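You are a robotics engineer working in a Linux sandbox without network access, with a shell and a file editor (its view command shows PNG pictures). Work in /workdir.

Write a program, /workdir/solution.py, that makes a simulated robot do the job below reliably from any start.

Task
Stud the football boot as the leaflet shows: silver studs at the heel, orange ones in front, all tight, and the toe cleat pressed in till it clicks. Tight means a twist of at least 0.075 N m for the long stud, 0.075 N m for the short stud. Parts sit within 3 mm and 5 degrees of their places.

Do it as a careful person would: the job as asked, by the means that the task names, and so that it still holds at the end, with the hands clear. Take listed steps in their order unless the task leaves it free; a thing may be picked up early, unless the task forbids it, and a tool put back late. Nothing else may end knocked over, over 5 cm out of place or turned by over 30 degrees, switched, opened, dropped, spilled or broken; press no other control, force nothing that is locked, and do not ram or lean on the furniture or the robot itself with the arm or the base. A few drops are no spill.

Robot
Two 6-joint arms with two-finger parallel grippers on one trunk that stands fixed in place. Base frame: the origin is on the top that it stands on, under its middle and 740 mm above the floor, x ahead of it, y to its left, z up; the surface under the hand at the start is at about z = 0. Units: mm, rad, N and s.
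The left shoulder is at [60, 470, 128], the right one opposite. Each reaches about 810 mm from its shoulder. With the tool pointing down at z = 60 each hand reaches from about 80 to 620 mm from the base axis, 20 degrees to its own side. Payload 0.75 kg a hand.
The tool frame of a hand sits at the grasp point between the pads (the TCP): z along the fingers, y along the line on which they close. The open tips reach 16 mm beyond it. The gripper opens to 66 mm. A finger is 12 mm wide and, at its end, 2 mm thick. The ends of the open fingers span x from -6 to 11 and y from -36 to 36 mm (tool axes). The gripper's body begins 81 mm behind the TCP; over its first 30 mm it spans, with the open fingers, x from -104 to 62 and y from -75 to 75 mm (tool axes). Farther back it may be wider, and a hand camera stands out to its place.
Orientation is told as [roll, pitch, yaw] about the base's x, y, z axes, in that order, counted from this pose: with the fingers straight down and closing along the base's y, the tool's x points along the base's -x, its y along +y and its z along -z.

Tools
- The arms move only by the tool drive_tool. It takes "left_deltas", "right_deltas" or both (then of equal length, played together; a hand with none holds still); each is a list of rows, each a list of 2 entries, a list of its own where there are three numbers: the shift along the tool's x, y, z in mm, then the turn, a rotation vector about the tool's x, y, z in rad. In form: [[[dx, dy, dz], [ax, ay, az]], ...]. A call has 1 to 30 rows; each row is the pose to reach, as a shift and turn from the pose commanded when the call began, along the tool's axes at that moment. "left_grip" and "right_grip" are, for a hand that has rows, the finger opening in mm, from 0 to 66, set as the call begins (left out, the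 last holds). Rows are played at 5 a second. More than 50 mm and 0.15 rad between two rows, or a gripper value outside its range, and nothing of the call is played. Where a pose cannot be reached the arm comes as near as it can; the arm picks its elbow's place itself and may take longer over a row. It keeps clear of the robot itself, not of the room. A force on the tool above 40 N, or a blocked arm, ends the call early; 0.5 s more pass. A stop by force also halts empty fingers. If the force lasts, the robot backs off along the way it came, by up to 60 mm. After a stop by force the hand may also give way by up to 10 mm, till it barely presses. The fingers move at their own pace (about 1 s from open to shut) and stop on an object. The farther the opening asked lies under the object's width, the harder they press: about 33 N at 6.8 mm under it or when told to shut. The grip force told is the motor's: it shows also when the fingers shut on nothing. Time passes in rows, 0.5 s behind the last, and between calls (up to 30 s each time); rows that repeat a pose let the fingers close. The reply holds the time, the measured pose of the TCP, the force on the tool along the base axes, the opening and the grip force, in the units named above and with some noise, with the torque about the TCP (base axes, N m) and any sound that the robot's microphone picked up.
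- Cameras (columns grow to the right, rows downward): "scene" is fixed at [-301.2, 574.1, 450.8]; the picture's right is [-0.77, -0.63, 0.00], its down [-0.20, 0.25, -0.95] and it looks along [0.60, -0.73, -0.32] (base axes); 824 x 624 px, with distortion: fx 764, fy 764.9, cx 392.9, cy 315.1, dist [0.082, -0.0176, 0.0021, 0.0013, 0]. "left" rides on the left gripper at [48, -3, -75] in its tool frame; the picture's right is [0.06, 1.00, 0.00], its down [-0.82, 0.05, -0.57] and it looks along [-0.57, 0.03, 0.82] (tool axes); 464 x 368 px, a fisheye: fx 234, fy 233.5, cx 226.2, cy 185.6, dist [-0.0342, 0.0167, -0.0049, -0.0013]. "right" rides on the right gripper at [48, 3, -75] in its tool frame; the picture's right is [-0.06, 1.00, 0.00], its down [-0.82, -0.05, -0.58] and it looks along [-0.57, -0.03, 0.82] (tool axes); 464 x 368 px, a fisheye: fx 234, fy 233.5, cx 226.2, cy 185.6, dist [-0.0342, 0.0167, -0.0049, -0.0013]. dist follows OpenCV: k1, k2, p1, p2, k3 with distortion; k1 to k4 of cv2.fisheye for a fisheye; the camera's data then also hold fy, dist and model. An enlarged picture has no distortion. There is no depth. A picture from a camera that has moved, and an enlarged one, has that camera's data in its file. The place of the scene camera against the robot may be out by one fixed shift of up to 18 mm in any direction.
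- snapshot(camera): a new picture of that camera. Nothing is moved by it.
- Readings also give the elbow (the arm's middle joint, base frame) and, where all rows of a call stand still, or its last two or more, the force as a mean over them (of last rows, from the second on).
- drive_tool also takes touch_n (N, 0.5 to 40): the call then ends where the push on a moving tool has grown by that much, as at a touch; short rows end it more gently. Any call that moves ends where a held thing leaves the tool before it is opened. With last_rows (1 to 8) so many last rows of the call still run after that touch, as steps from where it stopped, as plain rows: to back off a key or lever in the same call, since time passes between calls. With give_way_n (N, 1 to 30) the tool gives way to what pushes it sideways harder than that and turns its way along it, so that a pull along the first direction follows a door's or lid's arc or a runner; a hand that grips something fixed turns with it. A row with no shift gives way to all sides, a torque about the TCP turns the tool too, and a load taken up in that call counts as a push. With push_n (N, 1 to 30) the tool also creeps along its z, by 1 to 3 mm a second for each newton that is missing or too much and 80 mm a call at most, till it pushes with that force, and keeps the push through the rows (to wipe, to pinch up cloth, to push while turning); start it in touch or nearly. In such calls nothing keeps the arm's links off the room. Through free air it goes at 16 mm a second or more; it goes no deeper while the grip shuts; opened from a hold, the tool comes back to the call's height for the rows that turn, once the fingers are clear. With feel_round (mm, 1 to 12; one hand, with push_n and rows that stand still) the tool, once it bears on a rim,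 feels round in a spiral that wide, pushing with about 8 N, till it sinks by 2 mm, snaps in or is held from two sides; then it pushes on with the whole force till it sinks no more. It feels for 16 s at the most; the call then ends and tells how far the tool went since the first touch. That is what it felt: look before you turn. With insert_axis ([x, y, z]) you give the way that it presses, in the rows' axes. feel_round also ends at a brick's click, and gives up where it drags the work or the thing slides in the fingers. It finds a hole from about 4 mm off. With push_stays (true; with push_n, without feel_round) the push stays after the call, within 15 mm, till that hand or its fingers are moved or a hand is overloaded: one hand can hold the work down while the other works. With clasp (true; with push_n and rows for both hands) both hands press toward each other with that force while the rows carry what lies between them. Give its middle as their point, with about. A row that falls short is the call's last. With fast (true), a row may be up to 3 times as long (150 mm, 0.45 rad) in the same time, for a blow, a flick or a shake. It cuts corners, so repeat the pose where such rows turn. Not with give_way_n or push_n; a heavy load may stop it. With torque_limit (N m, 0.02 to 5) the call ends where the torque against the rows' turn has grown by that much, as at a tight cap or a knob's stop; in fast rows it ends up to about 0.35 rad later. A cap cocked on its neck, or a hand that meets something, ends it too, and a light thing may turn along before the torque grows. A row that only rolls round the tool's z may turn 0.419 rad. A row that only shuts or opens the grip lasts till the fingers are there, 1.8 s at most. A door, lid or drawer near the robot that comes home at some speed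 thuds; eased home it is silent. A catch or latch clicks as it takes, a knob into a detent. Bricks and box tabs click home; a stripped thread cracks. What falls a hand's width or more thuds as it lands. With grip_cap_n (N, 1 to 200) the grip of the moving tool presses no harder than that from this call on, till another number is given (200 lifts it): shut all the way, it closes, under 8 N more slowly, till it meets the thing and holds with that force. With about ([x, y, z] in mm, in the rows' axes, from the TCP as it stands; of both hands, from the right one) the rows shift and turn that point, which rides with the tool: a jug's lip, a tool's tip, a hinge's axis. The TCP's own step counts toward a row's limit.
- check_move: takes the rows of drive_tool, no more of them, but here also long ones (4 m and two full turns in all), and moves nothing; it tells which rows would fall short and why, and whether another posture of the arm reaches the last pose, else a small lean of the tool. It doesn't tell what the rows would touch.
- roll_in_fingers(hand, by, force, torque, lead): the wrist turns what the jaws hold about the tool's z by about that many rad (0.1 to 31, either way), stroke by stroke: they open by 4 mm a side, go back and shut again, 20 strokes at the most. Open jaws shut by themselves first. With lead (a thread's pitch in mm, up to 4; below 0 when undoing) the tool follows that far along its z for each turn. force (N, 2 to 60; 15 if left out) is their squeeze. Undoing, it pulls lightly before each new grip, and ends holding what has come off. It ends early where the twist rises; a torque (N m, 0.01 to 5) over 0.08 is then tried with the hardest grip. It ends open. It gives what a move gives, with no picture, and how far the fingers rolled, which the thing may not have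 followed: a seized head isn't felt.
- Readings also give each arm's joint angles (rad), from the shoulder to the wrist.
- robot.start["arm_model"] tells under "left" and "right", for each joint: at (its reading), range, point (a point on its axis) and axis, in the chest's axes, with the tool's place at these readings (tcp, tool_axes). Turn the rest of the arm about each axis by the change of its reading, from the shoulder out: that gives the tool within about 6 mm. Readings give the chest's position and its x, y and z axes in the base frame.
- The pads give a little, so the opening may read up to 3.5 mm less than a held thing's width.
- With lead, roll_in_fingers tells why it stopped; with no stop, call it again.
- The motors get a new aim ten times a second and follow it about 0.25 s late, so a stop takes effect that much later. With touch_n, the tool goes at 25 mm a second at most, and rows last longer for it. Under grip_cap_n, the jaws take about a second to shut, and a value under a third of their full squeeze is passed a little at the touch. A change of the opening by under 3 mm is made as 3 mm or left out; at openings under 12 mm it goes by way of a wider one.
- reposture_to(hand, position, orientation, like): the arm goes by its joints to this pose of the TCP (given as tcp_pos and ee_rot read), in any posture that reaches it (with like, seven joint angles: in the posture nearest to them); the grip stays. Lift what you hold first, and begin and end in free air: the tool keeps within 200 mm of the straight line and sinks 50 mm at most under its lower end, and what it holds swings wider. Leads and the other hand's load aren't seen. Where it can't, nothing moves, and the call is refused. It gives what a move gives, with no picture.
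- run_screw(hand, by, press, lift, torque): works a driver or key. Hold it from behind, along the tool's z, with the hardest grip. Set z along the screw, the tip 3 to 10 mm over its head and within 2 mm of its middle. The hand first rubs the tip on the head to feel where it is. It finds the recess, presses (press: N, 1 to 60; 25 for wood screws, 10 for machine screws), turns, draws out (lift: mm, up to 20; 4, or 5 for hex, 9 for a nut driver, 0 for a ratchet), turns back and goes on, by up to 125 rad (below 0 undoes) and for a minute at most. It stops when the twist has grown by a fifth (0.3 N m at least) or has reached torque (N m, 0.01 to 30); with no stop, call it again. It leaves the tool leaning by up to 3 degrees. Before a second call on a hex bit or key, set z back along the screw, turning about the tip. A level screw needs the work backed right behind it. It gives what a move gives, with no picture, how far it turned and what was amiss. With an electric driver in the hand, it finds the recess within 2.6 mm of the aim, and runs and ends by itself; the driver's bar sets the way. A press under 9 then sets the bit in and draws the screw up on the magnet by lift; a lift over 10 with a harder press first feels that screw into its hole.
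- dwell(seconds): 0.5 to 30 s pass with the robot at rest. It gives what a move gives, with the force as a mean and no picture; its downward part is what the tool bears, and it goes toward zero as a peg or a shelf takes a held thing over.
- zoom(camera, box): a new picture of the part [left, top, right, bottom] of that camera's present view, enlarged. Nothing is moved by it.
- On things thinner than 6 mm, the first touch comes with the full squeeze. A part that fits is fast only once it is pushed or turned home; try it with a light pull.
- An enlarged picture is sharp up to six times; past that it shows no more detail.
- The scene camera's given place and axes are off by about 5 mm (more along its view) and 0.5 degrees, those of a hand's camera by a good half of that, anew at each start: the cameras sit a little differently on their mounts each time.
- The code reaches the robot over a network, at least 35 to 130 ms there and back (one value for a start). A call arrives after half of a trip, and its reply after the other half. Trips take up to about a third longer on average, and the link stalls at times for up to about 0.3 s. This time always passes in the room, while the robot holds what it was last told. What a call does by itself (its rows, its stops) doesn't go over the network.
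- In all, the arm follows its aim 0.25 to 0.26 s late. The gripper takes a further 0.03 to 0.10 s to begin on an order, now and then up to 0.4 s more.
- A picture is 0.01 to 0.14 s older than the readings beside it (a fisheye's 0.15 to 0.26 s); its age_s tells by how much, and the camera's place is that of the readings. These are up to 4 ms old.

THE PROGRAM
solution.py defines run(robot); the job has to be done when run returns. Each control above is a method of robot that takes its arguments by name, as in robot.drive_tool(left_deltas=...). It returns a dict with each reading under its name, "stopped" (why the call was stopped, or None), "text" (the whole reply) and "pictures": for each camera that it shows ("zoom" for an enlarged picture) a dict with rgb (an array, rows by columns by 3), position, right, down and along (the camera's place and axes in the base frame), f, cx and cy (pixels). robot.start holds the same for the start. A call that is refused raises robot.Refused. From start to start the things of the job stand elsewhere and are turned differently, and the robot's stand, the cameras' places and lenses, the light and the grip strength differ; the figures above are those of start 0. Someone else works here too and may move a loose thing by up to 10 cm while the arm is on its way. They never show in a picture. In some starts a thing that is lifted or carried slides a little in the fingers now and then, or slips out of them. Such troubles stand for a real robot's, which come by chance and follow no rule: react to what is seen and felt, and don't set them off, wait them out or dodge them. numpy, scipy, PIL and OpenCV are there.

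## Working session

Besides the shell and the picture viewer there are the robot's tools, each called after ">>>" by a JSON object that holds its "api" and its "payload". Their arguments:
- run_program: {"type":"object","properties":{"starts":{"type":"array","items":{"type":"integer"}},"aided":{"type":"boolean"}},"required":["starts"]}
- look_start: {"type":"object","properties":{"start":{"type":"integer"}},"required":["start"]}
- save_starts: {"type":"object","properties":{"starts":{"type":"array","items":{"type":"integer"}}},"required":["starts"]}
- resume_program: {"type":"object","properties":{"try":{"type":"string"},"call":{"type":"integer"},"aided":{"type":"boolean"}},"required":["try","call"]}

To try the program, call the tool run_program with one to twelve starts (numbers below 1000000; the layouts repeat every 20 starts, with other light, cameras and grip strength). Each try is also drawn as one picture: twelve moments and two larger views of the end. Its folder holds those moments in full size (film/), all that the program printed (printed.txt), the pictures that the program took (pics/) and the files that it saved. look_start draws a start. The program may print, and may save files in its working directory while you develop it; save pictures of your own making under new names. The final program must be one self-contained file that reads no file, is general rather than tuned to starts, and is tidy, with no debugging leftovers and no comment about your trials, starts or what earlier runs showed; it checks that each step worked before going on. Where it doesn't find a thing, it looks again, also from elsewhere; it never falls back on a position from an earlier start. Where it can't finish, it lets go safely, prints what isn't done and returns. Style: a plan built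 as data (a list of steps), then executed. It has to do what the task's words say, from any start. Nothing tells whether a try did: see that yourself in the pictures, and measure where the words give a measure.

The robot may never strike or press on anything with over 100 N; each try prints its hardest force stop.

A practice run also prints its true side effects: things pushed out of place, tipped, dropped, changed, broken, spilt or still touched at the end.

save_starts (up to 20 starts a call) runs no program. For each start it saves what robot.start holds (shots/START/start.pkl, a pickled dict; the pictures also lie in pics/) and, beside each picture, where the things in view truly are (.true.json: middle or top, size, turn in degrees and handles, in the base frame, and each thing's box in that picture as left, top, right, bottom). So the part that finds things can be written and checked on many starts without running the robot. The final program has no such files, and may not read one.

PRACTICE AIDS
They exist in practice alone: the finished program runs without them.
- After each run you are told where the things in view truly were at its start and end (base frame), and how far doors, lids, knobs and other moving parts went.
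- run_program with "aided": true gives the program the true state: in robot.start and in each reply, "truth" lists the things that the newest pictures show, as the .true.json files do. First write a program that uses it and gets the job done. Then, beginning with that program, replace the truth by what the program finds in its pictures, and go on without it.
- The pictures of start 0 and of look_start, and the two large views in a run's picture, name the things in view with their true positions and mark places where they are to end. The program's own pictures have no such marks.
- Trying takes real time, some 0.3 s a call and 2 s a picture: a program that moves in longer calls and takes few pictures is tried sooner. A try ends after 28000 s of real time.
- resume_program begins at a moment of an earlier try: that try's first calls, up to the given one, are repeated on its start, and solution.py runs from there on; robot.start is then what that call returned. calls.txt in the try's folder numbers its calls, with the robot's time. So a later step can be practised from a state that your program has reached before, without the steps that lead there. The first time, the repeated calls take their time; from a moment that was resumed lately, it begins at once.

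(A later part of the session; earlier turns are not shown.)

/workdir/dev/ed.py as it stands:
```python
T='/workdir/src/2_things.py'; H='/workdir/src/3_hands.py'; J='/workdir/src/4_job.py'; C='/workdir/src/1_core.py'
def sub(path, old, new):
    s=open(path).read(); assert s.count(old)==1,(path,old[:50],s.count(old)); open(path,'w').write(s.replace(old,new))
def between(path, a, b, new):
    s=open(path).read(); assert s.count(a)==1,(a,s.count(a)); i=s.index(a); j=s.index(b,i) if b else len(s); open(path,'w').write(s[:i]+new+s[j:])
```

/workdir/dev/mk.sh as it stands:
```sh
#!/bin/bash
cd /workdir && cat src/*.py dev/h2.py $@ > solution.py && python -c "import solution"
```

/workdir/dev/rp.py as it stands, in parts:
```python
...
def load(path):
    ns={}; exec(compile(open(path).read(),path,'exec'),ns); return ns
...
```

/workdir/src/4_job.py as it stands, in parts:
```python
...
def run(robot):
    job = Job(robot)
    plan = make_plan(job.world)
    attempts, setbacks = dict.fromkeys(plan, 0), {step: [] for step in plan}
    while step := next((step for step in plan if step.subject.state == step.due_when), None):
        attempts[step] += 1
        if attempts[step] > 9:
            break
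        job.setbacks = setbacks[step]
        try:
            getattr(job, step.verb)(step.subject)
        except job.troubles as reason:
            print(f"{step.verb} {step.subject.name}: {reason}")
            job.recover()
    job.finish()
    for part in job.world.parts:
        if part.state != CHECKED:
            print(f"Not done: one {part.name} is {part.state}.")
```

>>> {"api": "run_program", "payload": {"starts": [311,318]}}

```text
start 311: the program ran to its end; ended at 614 s after 336 calls; force stops 0; side effects: none; picture: runs/026_start311/film.png
truly, at the start (base frame, mm): mounted football boot middle [224.0, -97.0, 83.0], turned -179.0 degrees; long stud middle [301.0, 191.0, 25.0], turned -89.0 degrees; long stud middle [241.0, 191.0, 25.0], turned -89.0 degrees; short stud middle [321.0, -228.0, 23.0], turned -89.0 degrees; short stud middle [266.0, -229.0, 23.0], turned -89.0 degrees; short stud middle [322.0, -283.0, 23.0], turned -89.0 degrees; short stud middle [267.0, -284.0, 23.0], turned -89.0 degrees; toe cleat middle [212.0, -257.0, 24.0], turned -89.0 degrees; stud kit board middle [274.0, -24.0, 10.0], turned -89.0 degrees; stud leaflet middle [573.0, -44.0, 133.0], turned -89.0 degrees
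truly, at the end (base frame, mm): mounted football boot middle [224.0, -96.0, 83.0], turned -180.0 degrees; long stud middle [319.0, -75.0, 173.0], turned -135.0 degrees; long stud middle [319.0, -117.0, 173.0], turned -119.0 degrees; short stud middle [321.0, -228.0, 23.0], turned -89.0 degrees; short stud middle [266.0, -229.0, 23.0], turned -89.0 degrees; short stud middle [322.0, -283.0, 23.0], turned -89.0 degrees; short stud middle [201.0, -65.0, 164.0], turned 105.0 degrees; toe cleat middle [212.0, -257.0, 24.0], turned -89.0 degrees
align right hand: blind
insert silver stud: blind
insert silver stud: blind
insert silver stud: the silver stud has not gone into its place
insert silver stud: blind
insert silver stud: blind
insert silver stud: blind
insert orange stud: the orange stud is not where it was
screw orange stud: blind
Not done: one silver stud is not fastened.
Not done: one silver stud is not fastened.
Not done: one orange stud is fastened but not checked.
Not done: one orange stud is not put in.
Not done: one orange stud is not put in.
Not done: one orange stud is not put in.
Not done: one toe cleat is not put in.
 336  613.9 END real 559.57

start 318: the program ran to its end; ended at 399 s after 218 calls; force stops 0; side effects: none; picture: runs/026_start318/film.png
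truly, at the start (base frame, mm): mounted football boot middle [233.0, -57.0, 83.0], turned 162.0 degrees; long stud middle [305.0, 190.0, 25.0], turned -90.0 degrees; long stud middle [245.0, 190.0, 25.0], turned -90.0 degrees; short stud middle [320.0, -230.0, 23.0], turned -90.0 degrees; short stud middle [265.0, -230.0, 23.0], turned -90.0 degrees; short stud middle [320.0, -285.0, 23.0], turned -90.0 degrees; short stud middle [265.0, -285.0, 23.0], turned -90.0 degrees; toe cleat middle [210.0, -257.0, 24.0], turned -90.0 degrees; stud kit board middle [275.0, -25.0, 10.0], turned -90.0 degrees; stud leaflet middle [570.0, -19.0, 133.0], turned -92.0 degrees
truly, at the end (base frame, mm): mounted football boot middle [233.0, -56.0, 83.0], turned 162.0 degrees; long stud middle [304.0, 191.0, 25.0], turned -75.0 degrees; long stud middle [318.0, -105.0, 173.0], turned -17.0 degrees; short stud middle [320.0, -230.0, 23.0], turned -90.0 degrees; short stud middle [265.0, -230.0, 23.0], turned -90.0 degrees; short stud middle [320.0, -285.0, 23.0], turned -90.0 degrees; short stud middle [265.0, -285.0, 23.0], turned -90.0 degrees; toe cleat middle [210.0, -257.0, 24.0], turned -90.0 degrees
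align right hand: blind
insert silver stud: blind
insert silver stud: blind
insert silver stud: blind
insert silver stud: blind
insert silver stud: blind
insert silver stud: blind
insert silver stud: blind
insert silver stud: blind
Not done: one silver stud is not fastened.
Not done: one silver stud is not put in.
Not done: one orange stud is not put in.
Not done: one orange stud is not put in.
Not done: one orange stud is not put in.
Not done: one orange stud is not put in.
Not done: one toe cleat is not put in.
 218  398.7 END real 379.14
```

```bash
cd /workdir; for s in 318 311; do echo == $s; grep -E "INJECT|SETBACK|route|INSERT|LODGE|TAKE|SEEK|ALIGN|SCREW|grip \(28" runs/026_start$s/log.txt | cut -c1-125 | grep -v "SETBACK blind"; done
```

```text
== 318
  17   17.1 ALIGN right hand
  19   24.2 INJECT blind [ 216.3   -89.9   275.6  -112.22    0.69] q7 -0.00
  22   32.8 ALIGN right hand
  25   43.9 ALIGN left hand
  28   57.3 INSERT silver stud
  28   57.3 TAKE silver stud 
  28   57.3    route silver stud ('left', array([ 10.46,   0.  ,  16.39, 180.  ,  33.  ]), 16.0)
  41   76.8 LODGE silver stud 
  53   98.5 INJECT blind [310.32 -97.14 188.24 -48.77  31.95] q7 2.76
  59  111.1 INSERT silver stud
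  59  111.1 LODGE silver stud 
  70  130.0 INJECT blind [315.19 -94.85 188.92 -78.37  32.1 ] q7 -2.81
  76  142.8 INSERT silver stud
  76  142.8 LODGE silver stud 
  88  163.0 INJECT blind [309.88 -95.86 191.05 -48.51  32.82] q7 2.76
  94  175.6 INSERT silver stud
  94  175.6 LODGE silver stud 
 102  189.6 INJECT blind [314.9  -94.15 193.68 -78.96  33.29] q7 -2.79
 108  202.2 INSERT silver stud
 108  202.2 LODGE silver stud 
 118  219.2 INJECT blind [308.38 -97.   193.71 -48.49  33.61] q7 2.75
 123  231.0 INSERT silver stud
 123  231.0 LODGE silver stud 
 139  255.6 INJECT blind [314.13 -93.25 190.73 -78.34  36.93] q7 -2.77
 145  268.2 INSERT silver stud
 145  268.2 LODGE silver stud 
 159  287.3    grip (28.0,) q7 -2.15 F [6.1, -8.3, 3.4] T [0.16, 0.11, -0.11] gap 27.70 0.10
 160  289.6 INSERT silver stud
 160  289.6 TAKE silver stud 
 160  289.6    route silver stud ('left', array([-7.67,  0.  , 17.35, -0.  , 22.  ]), 16.0)
 174  314.6 LODGE silver stud 
 183  334.3 INJECT blind [328.53 -56.9  193.41 -78.1   20.57] q7 -2.80
 189  347.1 INSERT silver stud
 189  347.1 LODGE silver stud 
 202  369.4 INJECT blind [323.61 -57.93 191.88 -48.09  21.54] q7 2.87
 203  371.8 LODGE silver stud 
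 215  386.8    grip (28.0,) q7 1.38 F [1.0, -0.6, 0.0] T [0.09, 0.05, 0.09] gap 27.70 0.00
== 311
  17   16.8 ALIGN right hand
  19   24.0 INJECT blind [ 196.7  -131.6   279.6  -111.99    0.72] q7 0.00
  22   32.6 ALIGN right hand
  25   43.6 ALIGN left hand
  28   57.2 INSERT silver stud
  28   57.2 TAKE silver stud 
  28   57.2    route silver stud ('right', array([-4.6 , -7.96, 16.89, 60.  , 28.  ]), 16.0)
  45   93.3 LODGE silver stud 
  56  110.5 INJECT blind [ 308.89 -110.72  190.17  -29.28   28.72] q7 -1.48
  59  117.3 INSERT silver stud
  59  117.3 LODGE silver stud 
  67  130.6 INJECT blind [ 307.68 -115.38  193.53    1.1    29.04] q7 -1.94
  70  138.2 INSERT silver stud
  70  138.2 LODGE silver stud 
  95  159.8 !! SETBACK the silver stud has not gone into its place
  96  162.4 INSERT silver stud
  96  162.4 LODGE silver stud 
 116  188.0    grip (28.0,) q7 -2.57 F [0.3, -1.3, -1.4] T [0.1, 0.0, 0.05] gap 27.90 0.10
 117  190.3 INSERT silver stud
 117  190.3 TAKE silver stud 
 117  190.3    route silver stud ('left', array([-7.67,  0.  , 17.35, -0.  , 22.  ]), 16.0)
 134  228.2 LODGE silver stud 
 146  252.2 INJECT blind [309.11 -64.75 190.39 -74.05  22.08] q7 -2.91
 152  265.1 INSERT silver stud
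 152  265.1 LODGE silver stud 
 164  286.4 INJECT blind [306.7  -67.14 188.71 -44.76  22.  ] q7 2.76
 170  299.0 INSERT silver stud
 170  299.0 LODGE silver stud 
 178  313.8 INJECT blind [310.81 -64.88 191.61 -74.78  22.4 ] q7 -2.90
 184  326.6 INSERT silver stud
 184  326.6 LODGE silver stud 
 201  351.7    grip (28.0,) q7 2.75 F [3.9, -10.5, 2.2] T [0.14, 0.11, 0.03] gap 27.90 0.00
 202  354.1 INSERT orange stud
 202  354.1 TAKE orange stud 
 202  354.1    route orange stud ('right', array([   1.15,    1.99,   17.5 , -120.  ,    0.  ]), 16.0)
 210  376.3 INJECT lose
 210  376.3 !! SETBACK the orange stud is not where it was
 211  379.5 SEEK orange stud
 216  384.2 !! SETBACK the orange stud does not stand in its place
 222  395.2 INSERT orange stud
 222  395.2 TAKE orange stud 
 222  395.2    route orange stud ('right', array([ -1.15,   1.99,  17.5 , -60.  ,   0.  ]), 16.0)
 236  417.0 LODGE orange stud 
 252  440.2    grip (28.0,) q7 1.93 F [0.5, 2.2, 1.8] T [-0.23, 0.07, 0.02] gap 27.90 0.10
 253  442.6 SCREW orange stud
 255  452.6 INJECT blind [195.79 -66.35 230.98  15.88   0.79] q7 -2.25
 263  474.5 SCREW orange stud
```

```bash
cd /workdir && PYTHONPATH=dev python - <<'EOF'
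from ed import *
sub(J,"""        if attempts[step] > 9:
""","""        if attempts[step] > 24 or len(setbacks[step]) > 9:
""")
EOF
tail -24 src/4_job.py; dev/mk.sh
```

```text
    for stud in studs:
        plan += [Step("insert", stud, LOOSE), Step("screw", stud, STANDING)]
    plan += [Step("insert", cleat, LOOSE), Step("press", cleat, STANDING)]
    return plan + [Step("inspect", part, FAST) for part in world.parts]


def run(robot):
    job = Job(robot)
    plan = make_plan(job.world)
    attempts, setbacks = dict.fromkeys(plan, 0), {step: [] for step in plan}
    while step := next((step for step in plan if step.subject.state == step.due_when), None):
        attempts[step] += 1
        if attempts[step] > 24 or len(setbacks[step]) > 9:
            break
        job.setbacks = setbacks[step]
        try:
            getattr(job, step.verb)(step.subject)
        except job.troubles as reason:
            print(f"{step.verb} {step.subject.name}: {reason}")
            job.recover()
    job.finish()
    for part in job.world.parts:
        if part.state != CHECKED:
            print(f"Not done: one {part.name} is {part.state}.")
```

>>> {"api": "run_program", "payload": {"starts": [411,418,417,408,404,406,407,410,415,416,419,413]}}

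```text
start 411: the program ran to its end; ended at 1332 s after 760 calls; force stops 1, the hardest at 40 N; side effects: none; picture: runs/027_start411/film.png
truly, at the start (base frame, mm): mounted football boot middle [224.0, -97.0, 83.0], turned -179.0 degrees; long stud middle [301.0, 191.0, 25.0], turned -89.0 degrees; long stud middle [241.0, 191.0, 25.0], turned -89.0 degrees; short stud middle [321.0, -228.0, 23.0], turned -89.0 degrees; short stud middle [266.0, -229.0, 23.0], turned -89.0 degrees; short stud middle [322.0, -283.0, 23.0], turned -89.0 degrees; short stud middle [267.0, -284.0, 23.0], turned -89.0 degrees; toe cleat middle [212.0, -257.0, 24.0], turned -89.0 degrees; stud kit board middle [274.0, -24.0, 10.0], turned -89.0 degrees
truly, at the end (base frame, mm): mounted football boot middle [223.0, -97.0, 83.0], turned -179.0 degrees; long stud middle [318.0, -74.0, 168.0], turned -149.0 degrees; long stud middle [318.0, -116.0, 168.0], turned 164.0 degrees; short stud middle [151.0, -126.0, 164.0], turned 45.0 degrees; short stud middle [200.0, -128.0, 164.0], turned 15.0 degrees; short stud middle [150.0, -64.0, 164.0], turned 120.0 degrees; short stud middle [199.0, -66.0, 164.0], turned 150.0 degrees; toe cleat middle [110.0, -92.0, 162.0], turned 1.0 degrees
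 760 1331.9 END real 1510.63

start 418: the program ran to its end; ended at 1282 s after 738 calls; force stops 0; side effects: none; picture: runs/027_start418/film.png
truly, at the start (base frame, mm): mounted football boot middle [233.0, -57.0, 83.0], turned 162.0 degrees; long stud middle [305.0, 190.0, 25.0], turned -90.0 degrees; long stud middle [245.0, 190.0, 25.0], turned -90.0 degrees; short stud middle [320.0, -230.0, 23.0], turned -90.0 degrees; short stud middle [265.0, -230.0, 23.0], turned -90.0 degrees; short stud middle [320.0, -285.0, 23.0], turned -90.0 degrees; short stud middle [265.0, -285.0, 23.0], turned -90.0 degrees; toe cleat middle [210.0, -257.0, 24.0], turned -90.0 degrees; stud kit board middle [275.0, -25.0, 10.0], turned -90.0 degrees; stud leaflet middle [570.0, -19.0, 133.0], turned -92.0 degrees
truly, at the end (base frame, mm): mounted football boot middle [231.0, -56.0, 83.0], turned 163.0 degrees; long stud middle [328.0, -64.0, 168.0], turned -153.0 degrees; long stud middle [316.0, -104.0, 168.0], turned -3.0 degrees; short stud middle [200.0, -79.0, 164.0], turned 133.0 degrees; short stud middle [153.0, -61.0, 164.0], turned -78.0 degrees; short stud middle [218.0, -20.0, 165.0], turned 103.0 degrees; short stud middle [172.0, -2.0, 164.0], turned 162.0 degrees; toe cleat middle [125.0, -17.0, 162.0], turned -17.0 degrees
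 738 1282.0 END real 1502.68

start 417: the program ran to its end; ended at 1335 s after 797 calls; force stops 0; side effects: none; picture: runs/027_start417/film.png
truly, at the start (base frame, mm): mounted football boot middle [249.0, -11.0, 83.0], turned -171.0 degrees; long stud middle [305.0, 190.0, 25.0], turned -90.0 degrees; long stud middle [245.0, 190.0, 25.0], turned -90.0 degrees; short stud middle [320.0, -230.0, 23.0], turned -90.0 degrees; short stud middle [265.0, -230.0, 23.0], turned -90.0 degrees; short stud middle [320.0, -285.0, 23.0], turned -90.0 degrees; short stud middle [265.0, -285.0, 23.0], turned -90.0 degrees; toe cleat middle [210.0, -257.0, 24.0], turned -90.0 degrees; stud kit board middle [275.0, -25.0, 10.0], turned -90.0 degrees
truly, at the end (base frame, mm): mounted football boot middle [248.0, -8.0, 83.0], turned -171.0 degrees; long stud middle [339.0, 28.0, 168.0], turned -141.0 degrees; long stud middle [346.0, -13.0, 168.0], turned 38.0 degrees; short stud middle [181.0, -46.0, 164.0], turned 144.0 degrees; short stud middle [230.0, -42.0, 165.0], turned -37.0 degrees; short stud middle [171.0, 15.0, 164.0], turned 144.0 degrees; short stud middle [221.0, 20.0, 165.0], turned 158.0 degrees; toe cleat middle [136.0, -19.0, 162.0], turned 9.0 degrees
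 797 1334.5 END real 1493.69

start 408: the program ran to its end; ended at 1424 s after 853 calls; force stops 0; side effects: none; picture: runs/027_start408/film.png
truly, at the start (base frame, mm): mounted football boot middle [302.0, 1.0, 85.0], turned -13.0 degrees; long stud middle [355.0, 190.0, 25.0], turned -90.0 degrees; long stud middle [295.0, 190.0, 25.0], turned -90.0 degrees; short stud middle [370.0, -230.0, 23.0], turned -90.0 degrees; short stud middle [315.0, -230.0, 23.0], turned -90.0 degrees; short stud middle [370.0, -285.0, 23.0], turned -90.0 degrees; short stud middle [315.0, -285.0, 23.0], turned -90.0 degrees; toe cleat middle [260.0, -257.0, 24.0], turned -90.0 degrees; stud kit board middle [325.0, -25.0, 10.0], turned -90.0 degrees; stud leaflet middle [620.0, -25.0, 133.0], turned -90.0 degrees
truly, at the end (base frame, mm): mounted football boot middle [303.0, -1.0, 85.0], turned -12.0 degrees; long stud middle [212.0, 38.0, 168.0], turned -12.0 degrees; long stud middle [204.0, -3.0, 167.0], turned -118.0 degrees; short stud middle [317.0, -38.0, 165.0], turned 167.0 degrees; short stud middle [365.0, -51.0, 166.0], turned 17.0 degrees; short stud middle [330.0, 23.0, 167.0], turned 2.0 degrees; short stud middle [378.0, 10.0, 167.0], turned 37.0 degrees; toe cleat middle [410.0, -32.0, 165.0], turned 168.0 degrees
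 853 1424.5 END real 1573.73

start 404: the program ran to its end; ended at 1238 s after 755 calls; force stops 0; side effects: none; picture: runs/027_start404/film.png
truly, at the start (base frame, mm): mounted football boot middle [223.0, 3.0, 85.0], turned -77.0 degrees; long stud middle [255.0, 190.0, 25.0], turned -90.0 degrees; long stud middle [195.0, 190.0, 25.0], turned -90.0 degrees; short stud middle [270.0, -230.0, 23.0], turned -90.0 degrees; short stud middle [215.0, -230.0, 23.0], turned -90.0 degrees; short stud middle [270.0, -285.0, 23.0], turned -90.0 degrees; short stud middle [215.0, -285.0, 23.0], turned -90.0 degrees; toe cleat middle [160.0, -257.0, 24.0], turned -90.0 degrees; stud kit board middle [225.0, -25.0, 10.0], turned -90.0 degrees; stud leaflet middle [520.0, -25.0, 133.0], turned -90.0 degrees
truly, at the end (base frame, mm): mounted football boot middle [223.0, 4.0, 85.0], turned -77.0 degrees; long stud middle [182.0, 93.0, 168.0], turned 57.0 degrees; long stud middle [223.0, 103.0, 168.0], turned 133.0 degrees; short stud middle [206.0, -73.0, 166.0], turned 147.0 degrees; short stud middle [266.0, -60.0, 166.0], turned -4.0 degrees; short stud middle [198.0, -24.0, 166.0], turned -152.0 degrees; short stud middle [258.0, -11.0, 166.0], turned -18.0 degrees; toe cleat middle [242.0, -106.0, 164.0], turned -77.0 degrees
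 755 1238.0 END real 1451.16

start 406: the program ran to its end; ended at 1240 s after 733 calls; force stops 0; side effects: none; picture: runs/027_start406/film.png
truly, at the start (base frame, mm): mounted football boot middle [258.0, -71.0, 85.0], turned 14.0 degrees; long stud middle [305.0, 190.0, 25.0], turned -90.0 degrees; long stud middle [245.0, 190.0, 25.0], turned -90.0 degrees; short stud middle [320.0, -230.0, 23.0], turned -90.0 degrees; short stud middle [265.0, -230.0, 23.0], turned -90.0 degrees; short stud middle [320.0, -285.0, 23.0], turned -90.0 degrees; short stud middle [265.0, -285.0, 23.0], turned -90.0 degrees; toe cleat middle [210.0, -257.0, 24.0], turned -90.0 degrees; stud kit board middle [275.0, -25.0, 10.0], turned -90.0 degrees; stud leaflet middle [570.0, -25.0, 133.0], turned -90.0 degrees
truly, at the end (base frame, mm): mounted football boot middle [259.0, -72.0, 85.0], turned 14.0 degrees; long stud middle [161.0, -74.0, 168.0], turned 133.0 degrees; long stud middle [171.0, -115.0, 168.0], turned -18.0 degrees; short stud middle [288.0, -97.0, 166.0], turned -167.0 degrees; short stud middle [337.0, -88.0, 166.0], turned 43.0 degrees; short stud middle [273.0, -36.0, 166.0], turned 59.0 degrees; short stud middle [322.0, -28.0, 166.0], turned 58.0 degrees; toe cleat middle [369.0, -51.0, 164.0], turned 13.0 degrees
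 733 1239.5 END real 1446.44

start 407: the program ran to its end; ended at 1438 s after 806 calls; force stops 0; side effects: none; picture: runs/027_start407/film.png
truly, at the start (base frame, mm): mounted football boot middle [307.0, -52.0, 85.0], turned 18.0 degrees; long stud middle [355.0, 240.0, 25.0], turned -90.0 degrees; long stud middle [295.0, 240.0, 25.0], turned -90.0 degrees; short stud middle [370.0, -180.0, 23.0], turned -90.0 degrees; short stud middle [315.0, -180.0, 23.0], turned -90.0 degrees; short stud middle [370.0, -235.0, 23.0], turned -90.0 degrees; short stud middle [315.0, -235.0, 23.0], turned -90.0 degrees; toe cleat middle [260.0, -207.0, 24.0], turned -90.0 degrees; stud kit board middle [325.0, 25.0, 10.0], turned -90.0 degrees; stud leaflet middle [619.0, 40.0, 133.0], turned -90.0 degrees
truly, at the end (base frame, mm): mounted football boot middle [313.0, -48.0, 85.0], turned 19.0 degrees; long stud middle [215.0, -59.0, 168.0], turned 169.0 degrees; long stud middle [229.0, -99.0, 168.0], turned 4.0 degrees; short stud middle [344.0, -70.0, 166.0], turned 169.0 degrees; short stud middle [392.0, -57.0, 166.0], turned -131.0 degrees; short stud middle [324.0, -11.0, 166.0], turned -12.0 degrees; short stud middle [371.0, 2.0, 166.0], turned -145.0 degrees; toe cleat middle [420.0, -17.0, 164.0], turned -161.0 degrees
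screw orange stud: the orange stud does not stand in its seat
 806 1438.3 END real 1596.96

start 410: the program ran to its end; ended at 1286 s after 737 calls; force stops 0; side effects: none; picture: runs/027_start410/film.png
truly, at the start (base frame, mm): mounted football boot middle [268.0, -46.0, 85.0], turned 52.0 degrees; long stud middle [305.0, 190.0, 25.0], turned -90.0 degrees; long stud middle [245.0, 190.0, 25.0], turned -90.0 degrees; short stud middle [320.0, -230.0, 23.0], turned -90.0 degrees; short stud middle [265.0, -230.0, 23.0], turned -90.0 degrees; short stud middle [320.0, -285.0, 23.0], turned -90.0 degrees; short stud middle [265.0, -285.0, 23.0], turned -90.0 degrees; toe cleat middle [210.0, -257.0, 24.0], turned -90.0 degrees; stud leaflet middle [574.0, -38.0, 133.0], turned -90.0 degrees; stud kit board middle [275.0, -25.0, 10.0], turned -90.0 degrees
truly, at the end (base frame, mm): mounted football boot middle [268.0, -45.0, 85.0], turned 52.0 degrees; long stud middle [192.0, -108.0, 168.0], turned 156.0 degrees; long stud middle [225.0, -134.0, 168.0], turned -9.0 degrees; short stud middle [306.0, -47.0, 166.0], turned -129.0 degrees; short stud middle [257.0, -9.0, 166.0], turned -99.0 degrees; short stud middle [339.0, -10.0, 166.0], turned -129.0 degrees; short stud middle [290.0, 28.0, 166.0], turned 66.0 degrees; toe cleat middle [342.0, 39.0, 164.0], turned -128.0 degrees
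 737 1286.3 END real 1468.62

start 415: the program ran to its end; ended at 1256 s after 744 calls; force stops 0; side effects: none; picture: runs/027_start415/film.png
truly, at the start (base frame, mm): mounted football boot middle [222.0, 35.0, 85.0], turned -13.0 degrees; long stud middle [255.0, 190.0, 25.0], turned -90.0 degrees; long stud middle [195.0, 190.0, 25.0], turned -90.0 degrees; short stud middle [270.0, -230.0, 23.0], turned -90.0 degrees; short stud middle [215.0, -230.0, 23.0], turned -90.0 degrees; short stud middle [270.0, -285.0, 23.0], turned -90.0 degrees; short stud middle [215.0, -285.0, 23.0], turned -90.0 degrees; toe cleat middle [160.0, -257.0, 24.0], turned -90.0 degrees; stud leaflet middle [522.0, 51.0, 133.0], turned -90.0 degrees; stud kit board middle [225.0, -25.0, 10.0], turned -90.0 degrees
truly, at the end (base frame, mm): mounted football boot middle [223.0, 34.0, 85.0], turned -13.0 degrees; long stud middle [134.0, 76.0, 168.0], turned -14.0 degrees; long stud middle [124.0, 35.0, 168.0], turned -119.0 degrees; short stud middle [237.0, -2.0, 166.0], turned -163.0 degrees; short stud middle [285.0, -16.0, 166.0], turned 17.0 degrees; short stud middle [251.0, 59.0, 166.0], turned -103.0 degrees; short stud middle [299.0, 45.0, 166.0], turned 17.0 degrees; toe cleat middle [330.0, 2.0, 164.0], turned 167.0 degrees
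 744 1255.6 END real 1468.87

start 416: the program ran to its end; ended at 1339 s after 759 calls; force stops 0; side effects: none; picture: runs/027_start416/film.png
truly, at the start (base frame, mm): mounted football boot middle [219.0, 7.0, 85.0], turned 46.0 degrees; long stud middle [255.0, 190.0, 25.0], turned -90.0 degrees; long stud middle [195.0, 190.0, 25.0], turned -90.0 degrees; short stud middle [270.0, -230.0, 23.0], turned -90.0 degrees; short stud middle [215.0, -230.0, 23.0], turned -90.0 degrees; short stud middle [270.0, -285.0, 23.0], turned -90.0 degrees; short stud middle [215.0, -285.0, 23.0], turned -90.0 degrees; toe cleat middle [160.0, -257.0, 24.0], turned -90.0 degrees; stud kit board middle [225.0, -25.0, 10.0], turned -90.0 degrees; stud leaflet middle [520.0, -25.0, 133.0], turned -90.0 degrees
truly, at the end (base frame, mm): mounted football boot middle [219.0, 8.0, 85.0], turned 46.0 degrees; long stud middle [137.0, -47.0, 168.0], turned -45.0 degrees; long stud middle [168.0, -76.0, 168.0], turned 150.0 degrees; short stud middle [257.0, 2.0, 166.0], turned -135.0 degrees; short stud middle [212.0, 45.0, 166.0], turned 165.0 degrees; short stud middle [293.0, 36.0, 166.0], turned 0.0 degrees; short stud middle [248.0, 79.0, 166.0], turned 16.0 degrees; toe cleat middle [300.0, 84.0, 164.0], turned -133.0 degrees
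 759 1339.3 END real 1545.26

start 419: the program ran to its end; ended at 1348 s after 753 calls; force stops 0; side effects: none; picture: runs/027_start419/film.png
truly, at the start (base frame, mm): mounted football boot middle [240.0, 109.0, 85.0], turned -57.0 degrees; long stud middle [298.0, 286.0, 25.0], turned -88.0 degrees; long stud middle [238.0, 285.0, 25.0], turned -88.0 degrees; short stud middle [325.0, -133.0, 23.0], turned -88.0 degrees; short stud middle [270.0, -135.0, 23.0], turned -88.0 degrees; short stud middle [327.0, -188.0, 23.0], turned -88.0 degrees; short stud middle [272.0, -190.0, 23.0], turned -88.0 degrees; toe cleat middle [216.0, -164.0, 24.0], turned -88.0 degrees; stud kit board middle [274.0, 71.0, 10.0], turned -88.0 degrees; stud leaflet middle [571.0, 64.0, 133.0], turned -90.0 degrees
truly, at the end (base frame, mm): mounted football boot middle [241.0, 110.0, 85.0], turned -57.0 degrees; long stud middle [206.0, 202.0, 168.0], turned -58.0 degrees; long stud middle [171.0, 179.0, 168.0], turned 137.0 degrees; short stud middle [251.0, 31.0, 166.0], turned 152.0 degrees; short stud middle [227.0, 74.0, 166.0], turned -178.0 degrees; short stud middle [303.0, 65.0, 166.0], turned -102.0 degrees; short stud middle [279.0, 108.0, 166.0], turned 122.0 degrees; toe cleat middle [296.0, 13.0, 164.0], turned 123.0 degrees
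 753 1348.3 END real 1537.44

start 413: the program ran to its end; ended at 1415 s after 815 calls; force stops 0; side effects: none; picture: runs/027_start413/film.png
truly, at the start (base frame, mm): mounted football boot middle [277.0, 84.0, 85.0], turned 9.0 degrees; long stud middle [305.0, 190.0, 25.0], turned -90.0 degrees; long stud middle [245.0, 190.0, 25.0], turned -90.0 degrees; short stud middle [320.0, -230.0, 23.0], turned -90.0 degrees; short stud middle [265.0, -230.0, 23.0], turned -90.0 degrees; short stud middle [320.0, -285.0, 23.0], turned -90.0 degrees; short stud middle [265.0, -285.0, 23.0], turned -90.0 degrees; toe cleat middle [210.0, -257.0, 24.0], turned -90.0 degrees; stud kit board middle [275.0, -25.0, 10.0], turned -90.0 degrees; stud leaflet middle [570.0, -26.0, 133.0], turned -88.0 degrees
truly, at the end (base frame, mm): mounted football boot middle [278.0, 83.0, 85.0], turned 9.0 degrees; long stud middle [179.0, 90.0, 168.0], turned -171.0 degrees; long stud middle [186.0, 48.0, 168.0], turned -158.0 degrees; short stud middle [304.0, 56.0, 166.0], turned -67.0 degrees; short stud middle [354.0, 60.0, 166.0], turned -127.0 degrees; short stud middle [295.0, 117.0, 166.0], turned -52.0 degrees; short stud middle [344.0, 121.0, 166.0], turned 8.0 degrees; toe cleat middle [389.0, 94.0, 164.0], turned 9.0 degrees
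 815 1414.7 END real 1616.12
```

```bash
cd /workdir; grep -n "drive:" runs/027_start411/log.txt | grep -v -i "torque" | cut -c1-260; n=$(grep -n -i "drive:.*force" runs/027_start411/log.txt | head -1 | cut -d: -f1); sed -n "$((n-16)),$((n+10))p" runs/027_start411/log.txt | cut -c1-190
```

```text
580: 597 1068.3    drive: stopped in row 3 (right hand): the force on the tool passed its limit at 40 N (the readings are from after the stop)
701: 713 1266.3    drive: heard: snap
 582 1046.4    trim r [-0.46  0.2   0.01] sag [ 0.95 16.69  7.43 -1.69 -0.54  0.13] fr [1.05 1.07 1.37 0.88 1.5  0.99]
 582 1046.4    settle r [-0.46  0.2   0.01]
 583 1046.4    measure orange stud share 1.00 step [-0.16 -0.04 -0.2  -0.09  0.1  -0.08] local [  44.83 -205.14   19.97   -0.12    0.14] in tool [ 2.23  0.38 17.72] []
 583 1046.4    settle r [-0.3   0.24  0.2 ]
 584 1048.4    grip (5.0, 4) q7 2.75 F [0.5, 0.5, -0.1] T [-0.13, 0.18, -0.01] gap 15.00 25.00
 586 1051.7    measure orange stud share 0.96 step [-0.17 -0.12 -0.28 -0.51  0.43 -0.04] local [ 2.11 -0.09 17.78 60.04  0.67] in tool [ 2.11 -0.09 17.78] []
 586 1051.7 LODGE orange stud 
 588 1057.5    track r boot True share 0.89 n 255 step [-0.58 -0.9  -0.12] pose [ 220.06  -94.94  162.71 -178.51    0.81]
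 590 1059.4    measure orange stud share 0.95 step [-0.    0.   -0.01  0.02  0.04 -0.04] local [ 2.11 -0.1  17.79 60.08  0.69] in tool [ 2.11 -0.1  17.79] []
 591 1059.4    track r boot True share 0.92 n 194 step [-0.06 -0.3  -0.02] pose [ 220.23  -94.99  162.68 -178.48    0.81]
 593 1063.5    trim r [-0.97 -0.11 -0.71] sag [ 1.55 19.97  2.93 -0.2   1.16 -1.21] fr [1.46 1.07 1.29 0.88 1.33 1.22]
 594 1065.2    trim r [-0.22 -0.51 -0.4 ] sag [ 1.2  19.93  3.45  0.53  1.41 -0.63] fr [1.39 1.07 1.32 0.88 1.31 1.32]
 595 1066.8    trim r [ 0.49 -0.01 -0.12] sag [ 0.6  19.25  4.41  0.74 -0.04 -0.25] fr [1.39 1.07 1.37 0.88 1.17 1.39]
 595 1066.8    settle r [ 0.49 -0.01 -0.12]
 596 1066.8    track r boot True share 0.88 n 158 step [0.09 0.11 0.14] pose [ 220.2   -95.01  162.69 -178.52    0.81]
 596 1066.8    off_seat [0.62 9.7 ]
 597 1068.3    drive: stopped in row 3 (right hand): the force on the tool passed its limit at 40 N (the readings are from after the stop)
 597 1068.3 !! SETBACK stopped in row 3 (right hand): the force on the tool passed its limit at 40 N (the readings are from after the stop); the commanded pose is now the measured one
 598 1068.3    track r boot True share 0.88 n 156 step [ 0.46  0.71 -0.41] pose [ 220.14  -95.08  162.71 -178.57    0.8 ]
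 599 1068.3    measure orange stud share 0.97 step [-0.17 -0.29  0.13 -0.14  0.15  0.01] local [ 1.78 -0.1  17.65 60.08  0.89] in tool [ 1.78 -0.1  17.65] []
 599 1068.3    off_seat [0.49 6.07]
 600 1070.8    trim r [ 0.91 -0.1   1.27] sag [ 0.6  19.25  4.41  0.74 -0.04 -0.25] fr [1.39 1.07 1.37 0.88 1.17 1.39]
 601 1070.8    track r boot True share 0.87 n 156 step [-0.25  0.29 -0.18] pose [ 220.27  -95.11  162.71 -178.6     0.8 ]
 602 1070.8    measure orange stud share 0.97 step [ 0.04  0.06  0.06  0.46 -0.01  0.07] local [ 1.85 -0.1  17.59 60.01  0.63] in tool [ 1.85 -0.1  17.59] []
 602 1070.8    off_seat [0.67 4.92]
 603 1072.5    grip (28.0,) q7 0.68 F [-0.2, 1.2, -2.1] T [-0.15, -0.02, -0.01] gap 28.00 0.00
 605 1075.8    renew r [-0.04  0.07  0.4   0.    2.    0.04]
```

```bash
cd /workdir && n=$(grep -n "SETBACK" runs/027_start407/log.txt | head -1 | cut -d: -f1); sed -n "$((n-28)),$((n+14))p" runs/027_start407/log.txt | cut -c1-190
```

```text
 316  592.9    roll [-2.31] q7 -2.30 F [6.0, 7.9, 3.8] T [-0.12, 0.12, -0.01] gap 25.70 0.00 tip [367.    -8.58 168.72]
 317  592.9    measure orange stud share 0.94 step [ 0.17 -0.18 -0.03 -0.19  0.14  0.75] local [ 70.44  27.71   2.51 173.94   0.23] in tool [-0.9  -1.65 19.85] []
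 318  595.2    trim r [-1.43 -0.42 -3.04] sag [ 1.05 28.87  9.12 -1.94 -2.72 -0.55] fr [1.35 1.01 1.   1.46 0.84 0.83]
 319  597.2    trim r [0.36 0.14 1.95] sag [ 0.85 28.65  7.3  -1.78 -2.05 -0.61] fr [1.3  1.01 0.9  1.46 0.78 0.83]
 320  598.9    trim r [-0.5  -0.73  0.75] sag [ 0.74 28.4   6.78 -1.48 -0.29 -0.42] fr [1.3  1.01 0.93 1.46 0.95 0.83]
 321  600.6    trim r [ 0.1   0.16 -3.45] sag [ 0.75 28.85  9.99 -1.5  -2.79 -0.34] fr [1.3  1.01 0.75 1.46 0.71 0.84]
 322  602.6    trim r [-0.2  -0.74 -0.85] sag [ 0.59 27.93 12.62 -1.47 -3.64 -0.33] fr [1.3  1.01 0.89 1.46 0.79 0.84]
 323  604.3    trim r [ 0.25  0.34 -0.85] sag [ 0.6  27.7  14.1  -1.55 -5.42 -0.32] fr [1.3  1.01 0.97 1.46 0.62 0.84]
 323  604.3    settle r [ 0.25  0.34 -0.85]
 324  606.0    grip (10,) q7 -2.33 F [0.4, 0.5, 0.3] T [-0.17, -0.11, -0.03] gap 15.20 32.90
 326  610.9    roll [2.93 0.41 0.   0.67] q7 2.92 F [-3.9, -6.4, 3.4] T [0.05, -0.04, 0.01] gap 14.70 32.80 tip [367.07  -7.01 164.01]
 328  616.0    roll [-2.31] q7 -2.31 F [6.4, 8.5, 4.3] T [-0.09, 0.15, -0.01] gap 25.70 0.10 tip [367.55  -5.79 167.11]
 329  616.0    measure orange stud share 0.93 step [ 0.28  0.33 -0.45 -0.18  0.5  -0.74] local [  70.53   27.28    1.39 -127.6     0.53] in tool [-1.71  1.38 19.08] []
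 330  617.9    trim r [0.88 0.31 0.38] sag [ 0.43 28.57 12.12 -2.03 -5.1   0.9 ] fr [1.3  1.01 1.08 1.46 0.59 0.63]
 331  619.6    trim r [-0.7  -1.28  1.28] sag [ 0.24 27.5  12.47 -1.72 -3.18  0.63] fr [1.35 1.01 1.06 1.46 0.5  0.58]
 332  621.2    trim r [-0.08 -0.49  2.06] sag [-0.16 27.68  9.66 -1.04 -0.47  0.18] fr [1.35 1.01 1.21 1.46 0.76 0.58]
 333  622.9    trim r [ 0.34 -0.2   0.37] sag [-0.29 27.53  9.52 -1.34 -0.44  0.1 ] fr [1.35 1.01 1.22 1.46 0.76 0.6 ]
 333  622.9    settle r [ 0.34 -0.2   0.37]
 334  624.6    grip (10,) q7 -2.30 F [-3.1, -5.0, 0.5] T [-0.03, -0.14, -0.01] gap 15.00 33.00
 336  629.3    roll [2.93 0.41 0.   0.67] q7 2.93 F [-1.5, -2.3, 7.4] T [-0.03, 0.06, 0.07] gap 14.70 33.30 tip [366.52  -6.12 164.3 ]
 338  634.3    roll [-2.31] q7 -2.30 F [-5.3, -7.6, -4.8] T [0.14, -0.09, -0.02] gap 25.70 0.10 tip [366.35  -5.98 166.2 ]
 339  634.3    measure orange stud share 0.96 step [-0.46  0.14  1.09  0.53  0.45 -0.34] local [ 70.48  27.76   1.81 -67.4    0.7 ] in tool [-0.51  0.81 17.87] []
 339  634.3    settle r [ 0.11  0.47 -0.07]
 340  636.4    grip (10,) q7 -2.30 F [7.6, 9.8, 9.4] T [-0.28, 0.07, 0.02] gap 15.00 33.10
 342  643.3    roll [2.93 0.21 0.   0.67] q7 2.92 F [0.9, 1.6, 11.5] T [-0.35, 0.03, 0.02] gap 14.70 32.90 tip [365.79  -4.26 164.21]
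 344  649.0    roll [-2.31] q7 -2.31 F [3.8, 7.8, 3.5] T [-0.13, 0.01, -0.04] gap 25.70 0.00 tip [367.42  -5.26 164.62]
 345  649.0    measure orange stud share 0.16 step [ 2.14  3.97  0.52  0.45 -0.3   2.65] local [73.09 31.44  1.67 -4.32  0.54] in tool [ 0.51 -2.72 16.76] []
 345  649.0    measure orange stud share 0.56 step [  6.11   3.29  -0.47   0.24  -0.23 -22.21] local [ 76.95  30.29   0.68 -29.18   0.33] in tool [ 4.41 -1.98 17.96] []
 345  649.0 !! SETBACK the orange stud does not stand in its seat
 345  649.0 RECOVER
 346  653.1 SCREW orange stud
 348  656.8    track r boot True share 0.94 n 409 step [6.92 2.7  0.99] pose [312.36 -50.82 162.54  17.76   0.18]
 350  659.2    track r boot True share 0.93 n 384 step [0.08 0.4  0.61] pose [312.94 -50.49 162.47  17.78   0.18]
 351  659.2    measure orange stud share 1.00 step [  0.83  -0.03  -1.24  -0.09  -0.21 -25.77] local [ 71.3   27.64  -0.09 -32.74   0.23] in tool [ 0.46 -1.92 41.17] []
 351  659.2    off_seat [ 0.24 -0.09]
 354  665.8    trim r [-0.97 -0.16 -2.06] sag [ 0.61 24.89  1.25 -2.13  5.54  0.5 ] fr [1.39 0.89 0.5  1.03 0.96 0.78]
 355  667.5    trim r [-0.02  0.25  0.83] sag [ 0.64 24.95  0.2  -1.95  5.92  1.95] fr [1.4  0.89 0.5  1.03 0.92 1.03]
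 355  667.5    settle r [-0.02  0.25  0.83]
 356  669.6    grip (10,) q7 -0.83 F [-5.7, -8.3, -2.2] T [0.22, 0.05, 0.02] gap 15.00 33.30
 358  675.9    roll [2.93 0.21 0.   0.48] q7 2.92 F [-6.9, -6.6, 3.4] T [0.05, 0.01, 0.14] gap 14.70 32.80 tip [370.23  -1.77 162.74]
 360  681.0    roll [-2.31] q7 -2.31 F [-4.6, -6.3, -1.8] T [0.01, -0.02, -0.06] gap 25.70 0.10 tip [369.43  -2.11 168.63]
 361  681.0    measure orange stud share 0.91 step [-0.22  1.34 -0.4   0.05  0.16  0.15] local [ 70.15  26.93  -0.97 112.29   0.17] in tool [ 1.3   2.34 23.21] []
 362  683.5    trim r [ 0.07  0.69 -0.55] sag [ 0.67 25.8  -0.68 -1.47  5.58  1.56] fr [1.4  0.89 0.55 1.03 0.89 0.97]
```

```bash
cd /workdir && cat > dev/tight.py <<'EOF'
import pickle,glob,sys,re,numpy as np
rows=[]
for d in sorted(sum((glob.glob(f'/workdir/runs/{p}_*') for p in sys.argv[1:]),[])):
    log,_=pickle.load(open(d+'/log.pkl','rb')); tot=0; stops=[]
    for i,(n,k,r) in enumerate(log):
        if n=='drive_tool' and 'torque_limit' in k:
            s='left' if 'left_deltas' in k else 'right'; prev=log[i-1][2]
            a=abs(r[s+'_joint angles'][6]-prev[s+'_joint angles'][6]); tot+=a
            slow=abs(k[s+'_deltas'][0][1][2])<0.04
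            if r['stopped']: stops.append((a,slow,r[s+'_wrist_torque'][2],prev[s+'_wrist_torque'][2],r['stopped']))
            if slow and r['stopped']:
                rows.append((d[-12:],i,tot,len(stops),a,stops[-1][2],stops[-1][4])); tot=0; stops=[]
A=np.array([r[2:6] for r in rows]); print(len(A))
for j,n in enumerate(('total rad','stops','firm angle','Tz after')): print(n,np.percentile(A[:,j],[0,2,10,50,90,98,100]).round(2))
print(rows[0][6])
for r in sorted(rows,key=lambda r:r[2])[:4]+sorted(rows,key=lambda r:-r[4])[:4]: print(r[0],r[1],np.round(r[2:6],2),re.findall(r'[\d.]+ N m',r[6]))
EOF
python dev/tight.py 024 025 027
```

```text
210
total rad [37.67 37.72 37.75 38.03 38.09 38.17 43.27]
stops [2. 2. 2. 2. 2. 3. 3.]
firm angle [0.   0.   0.01 0.02 0.03 0.04 0.08]
Tz after [-0.2  -0.16 -0.13 -0.07 -0.03  0.    0.07]
stopped in row 3 (left hand): the torque grew by the amount asked; the commanded pose is now the measured one
025_start309 357 [ 3.767e+01  2.000e+00  2.000e-02 -9.000e-02] []
025_start305 120 [3.771e+01 2.000e+00 1.000e-02 7.000e-02] []
027_start417 715 [ 3.771e+01  2.000e+00  1.000e-02 -3.000e-02] []
024_start207 113 [3.772e+01 2.000e+00 1.000e-02 0.000e+00] []
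024_start208 367 [ 3.812e+01  3.000e+00  8.000e-02 -2.000e-02] []
024_start216 540 [37.8   2.    0.05 -0.1 ] []
024_start216 325 [38.08  2.    0.04 -0.09] []
027_start404 224 [38.06  2.    0.04 -0.05] []
```

```bash
cd /workdir && grep -h -o "heard: [a-z ,]*" runs/02[4-7]_*/log.txt | sort | uniq -c; grep -h "drive:" runs/02[4-7]_*/log.txt | sed -E 's/^ *[0-9]+ +[0-9.]+ +drive: //; s/[0-9.]+/N/g; s/(left|right)/S/g' | cut -c1-110 | sort | uniq -c | sort -rn | head; python - <<'EOF'
import pickle,glob,numpy as np
m=[]
for d in sorted(glob.glob('/workdir/runs/02[457]_*')):
    log,_=pickle.load(open(d+'/log.pkl','rb'))
    f=[(np.linalg.norm(r[s+'_wrist_force']),i) for i,(n,k,r) in enumerate(log) for s in('left','right') if s+'_wrist_force' in r and 'push_n' not in k]
    m.append(round(float(max(f)[0])))
print(m)
EOF
```

```text
     35 heard: snap
    579 head pan, tilt: [-N, N]
    543 head pan, tilt: [N, N]
    410 stopped in row N (S hand): the torque grew by the amount asked
     33 heard: snap
     12 head pan, tilt: [N, N] | stopped in row N (S hand): the torque grew by the amount asked
     12 head pan, tilt: [-N, N] | stopped in row N (S hand): the torque grew by the amount asked
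      1 stopped in row N (S hand): the force on the tool passed its limit at N N (the readings are from after the stop
      1 head pan, tilt: [N, N] | heard: snap
      1 head pan, tilt: [-N, N] | heard: snap
[19, 17, 17, 17, 19, 26, 18, 21, 21, 16, 19, 15, 19, 17, 15, 16, 15, 20, 18, 15, 16, 25, 20, 15, 17, 19, 19, 20, 19, 17, 16, 16, 16, 18, 14, 16]
```

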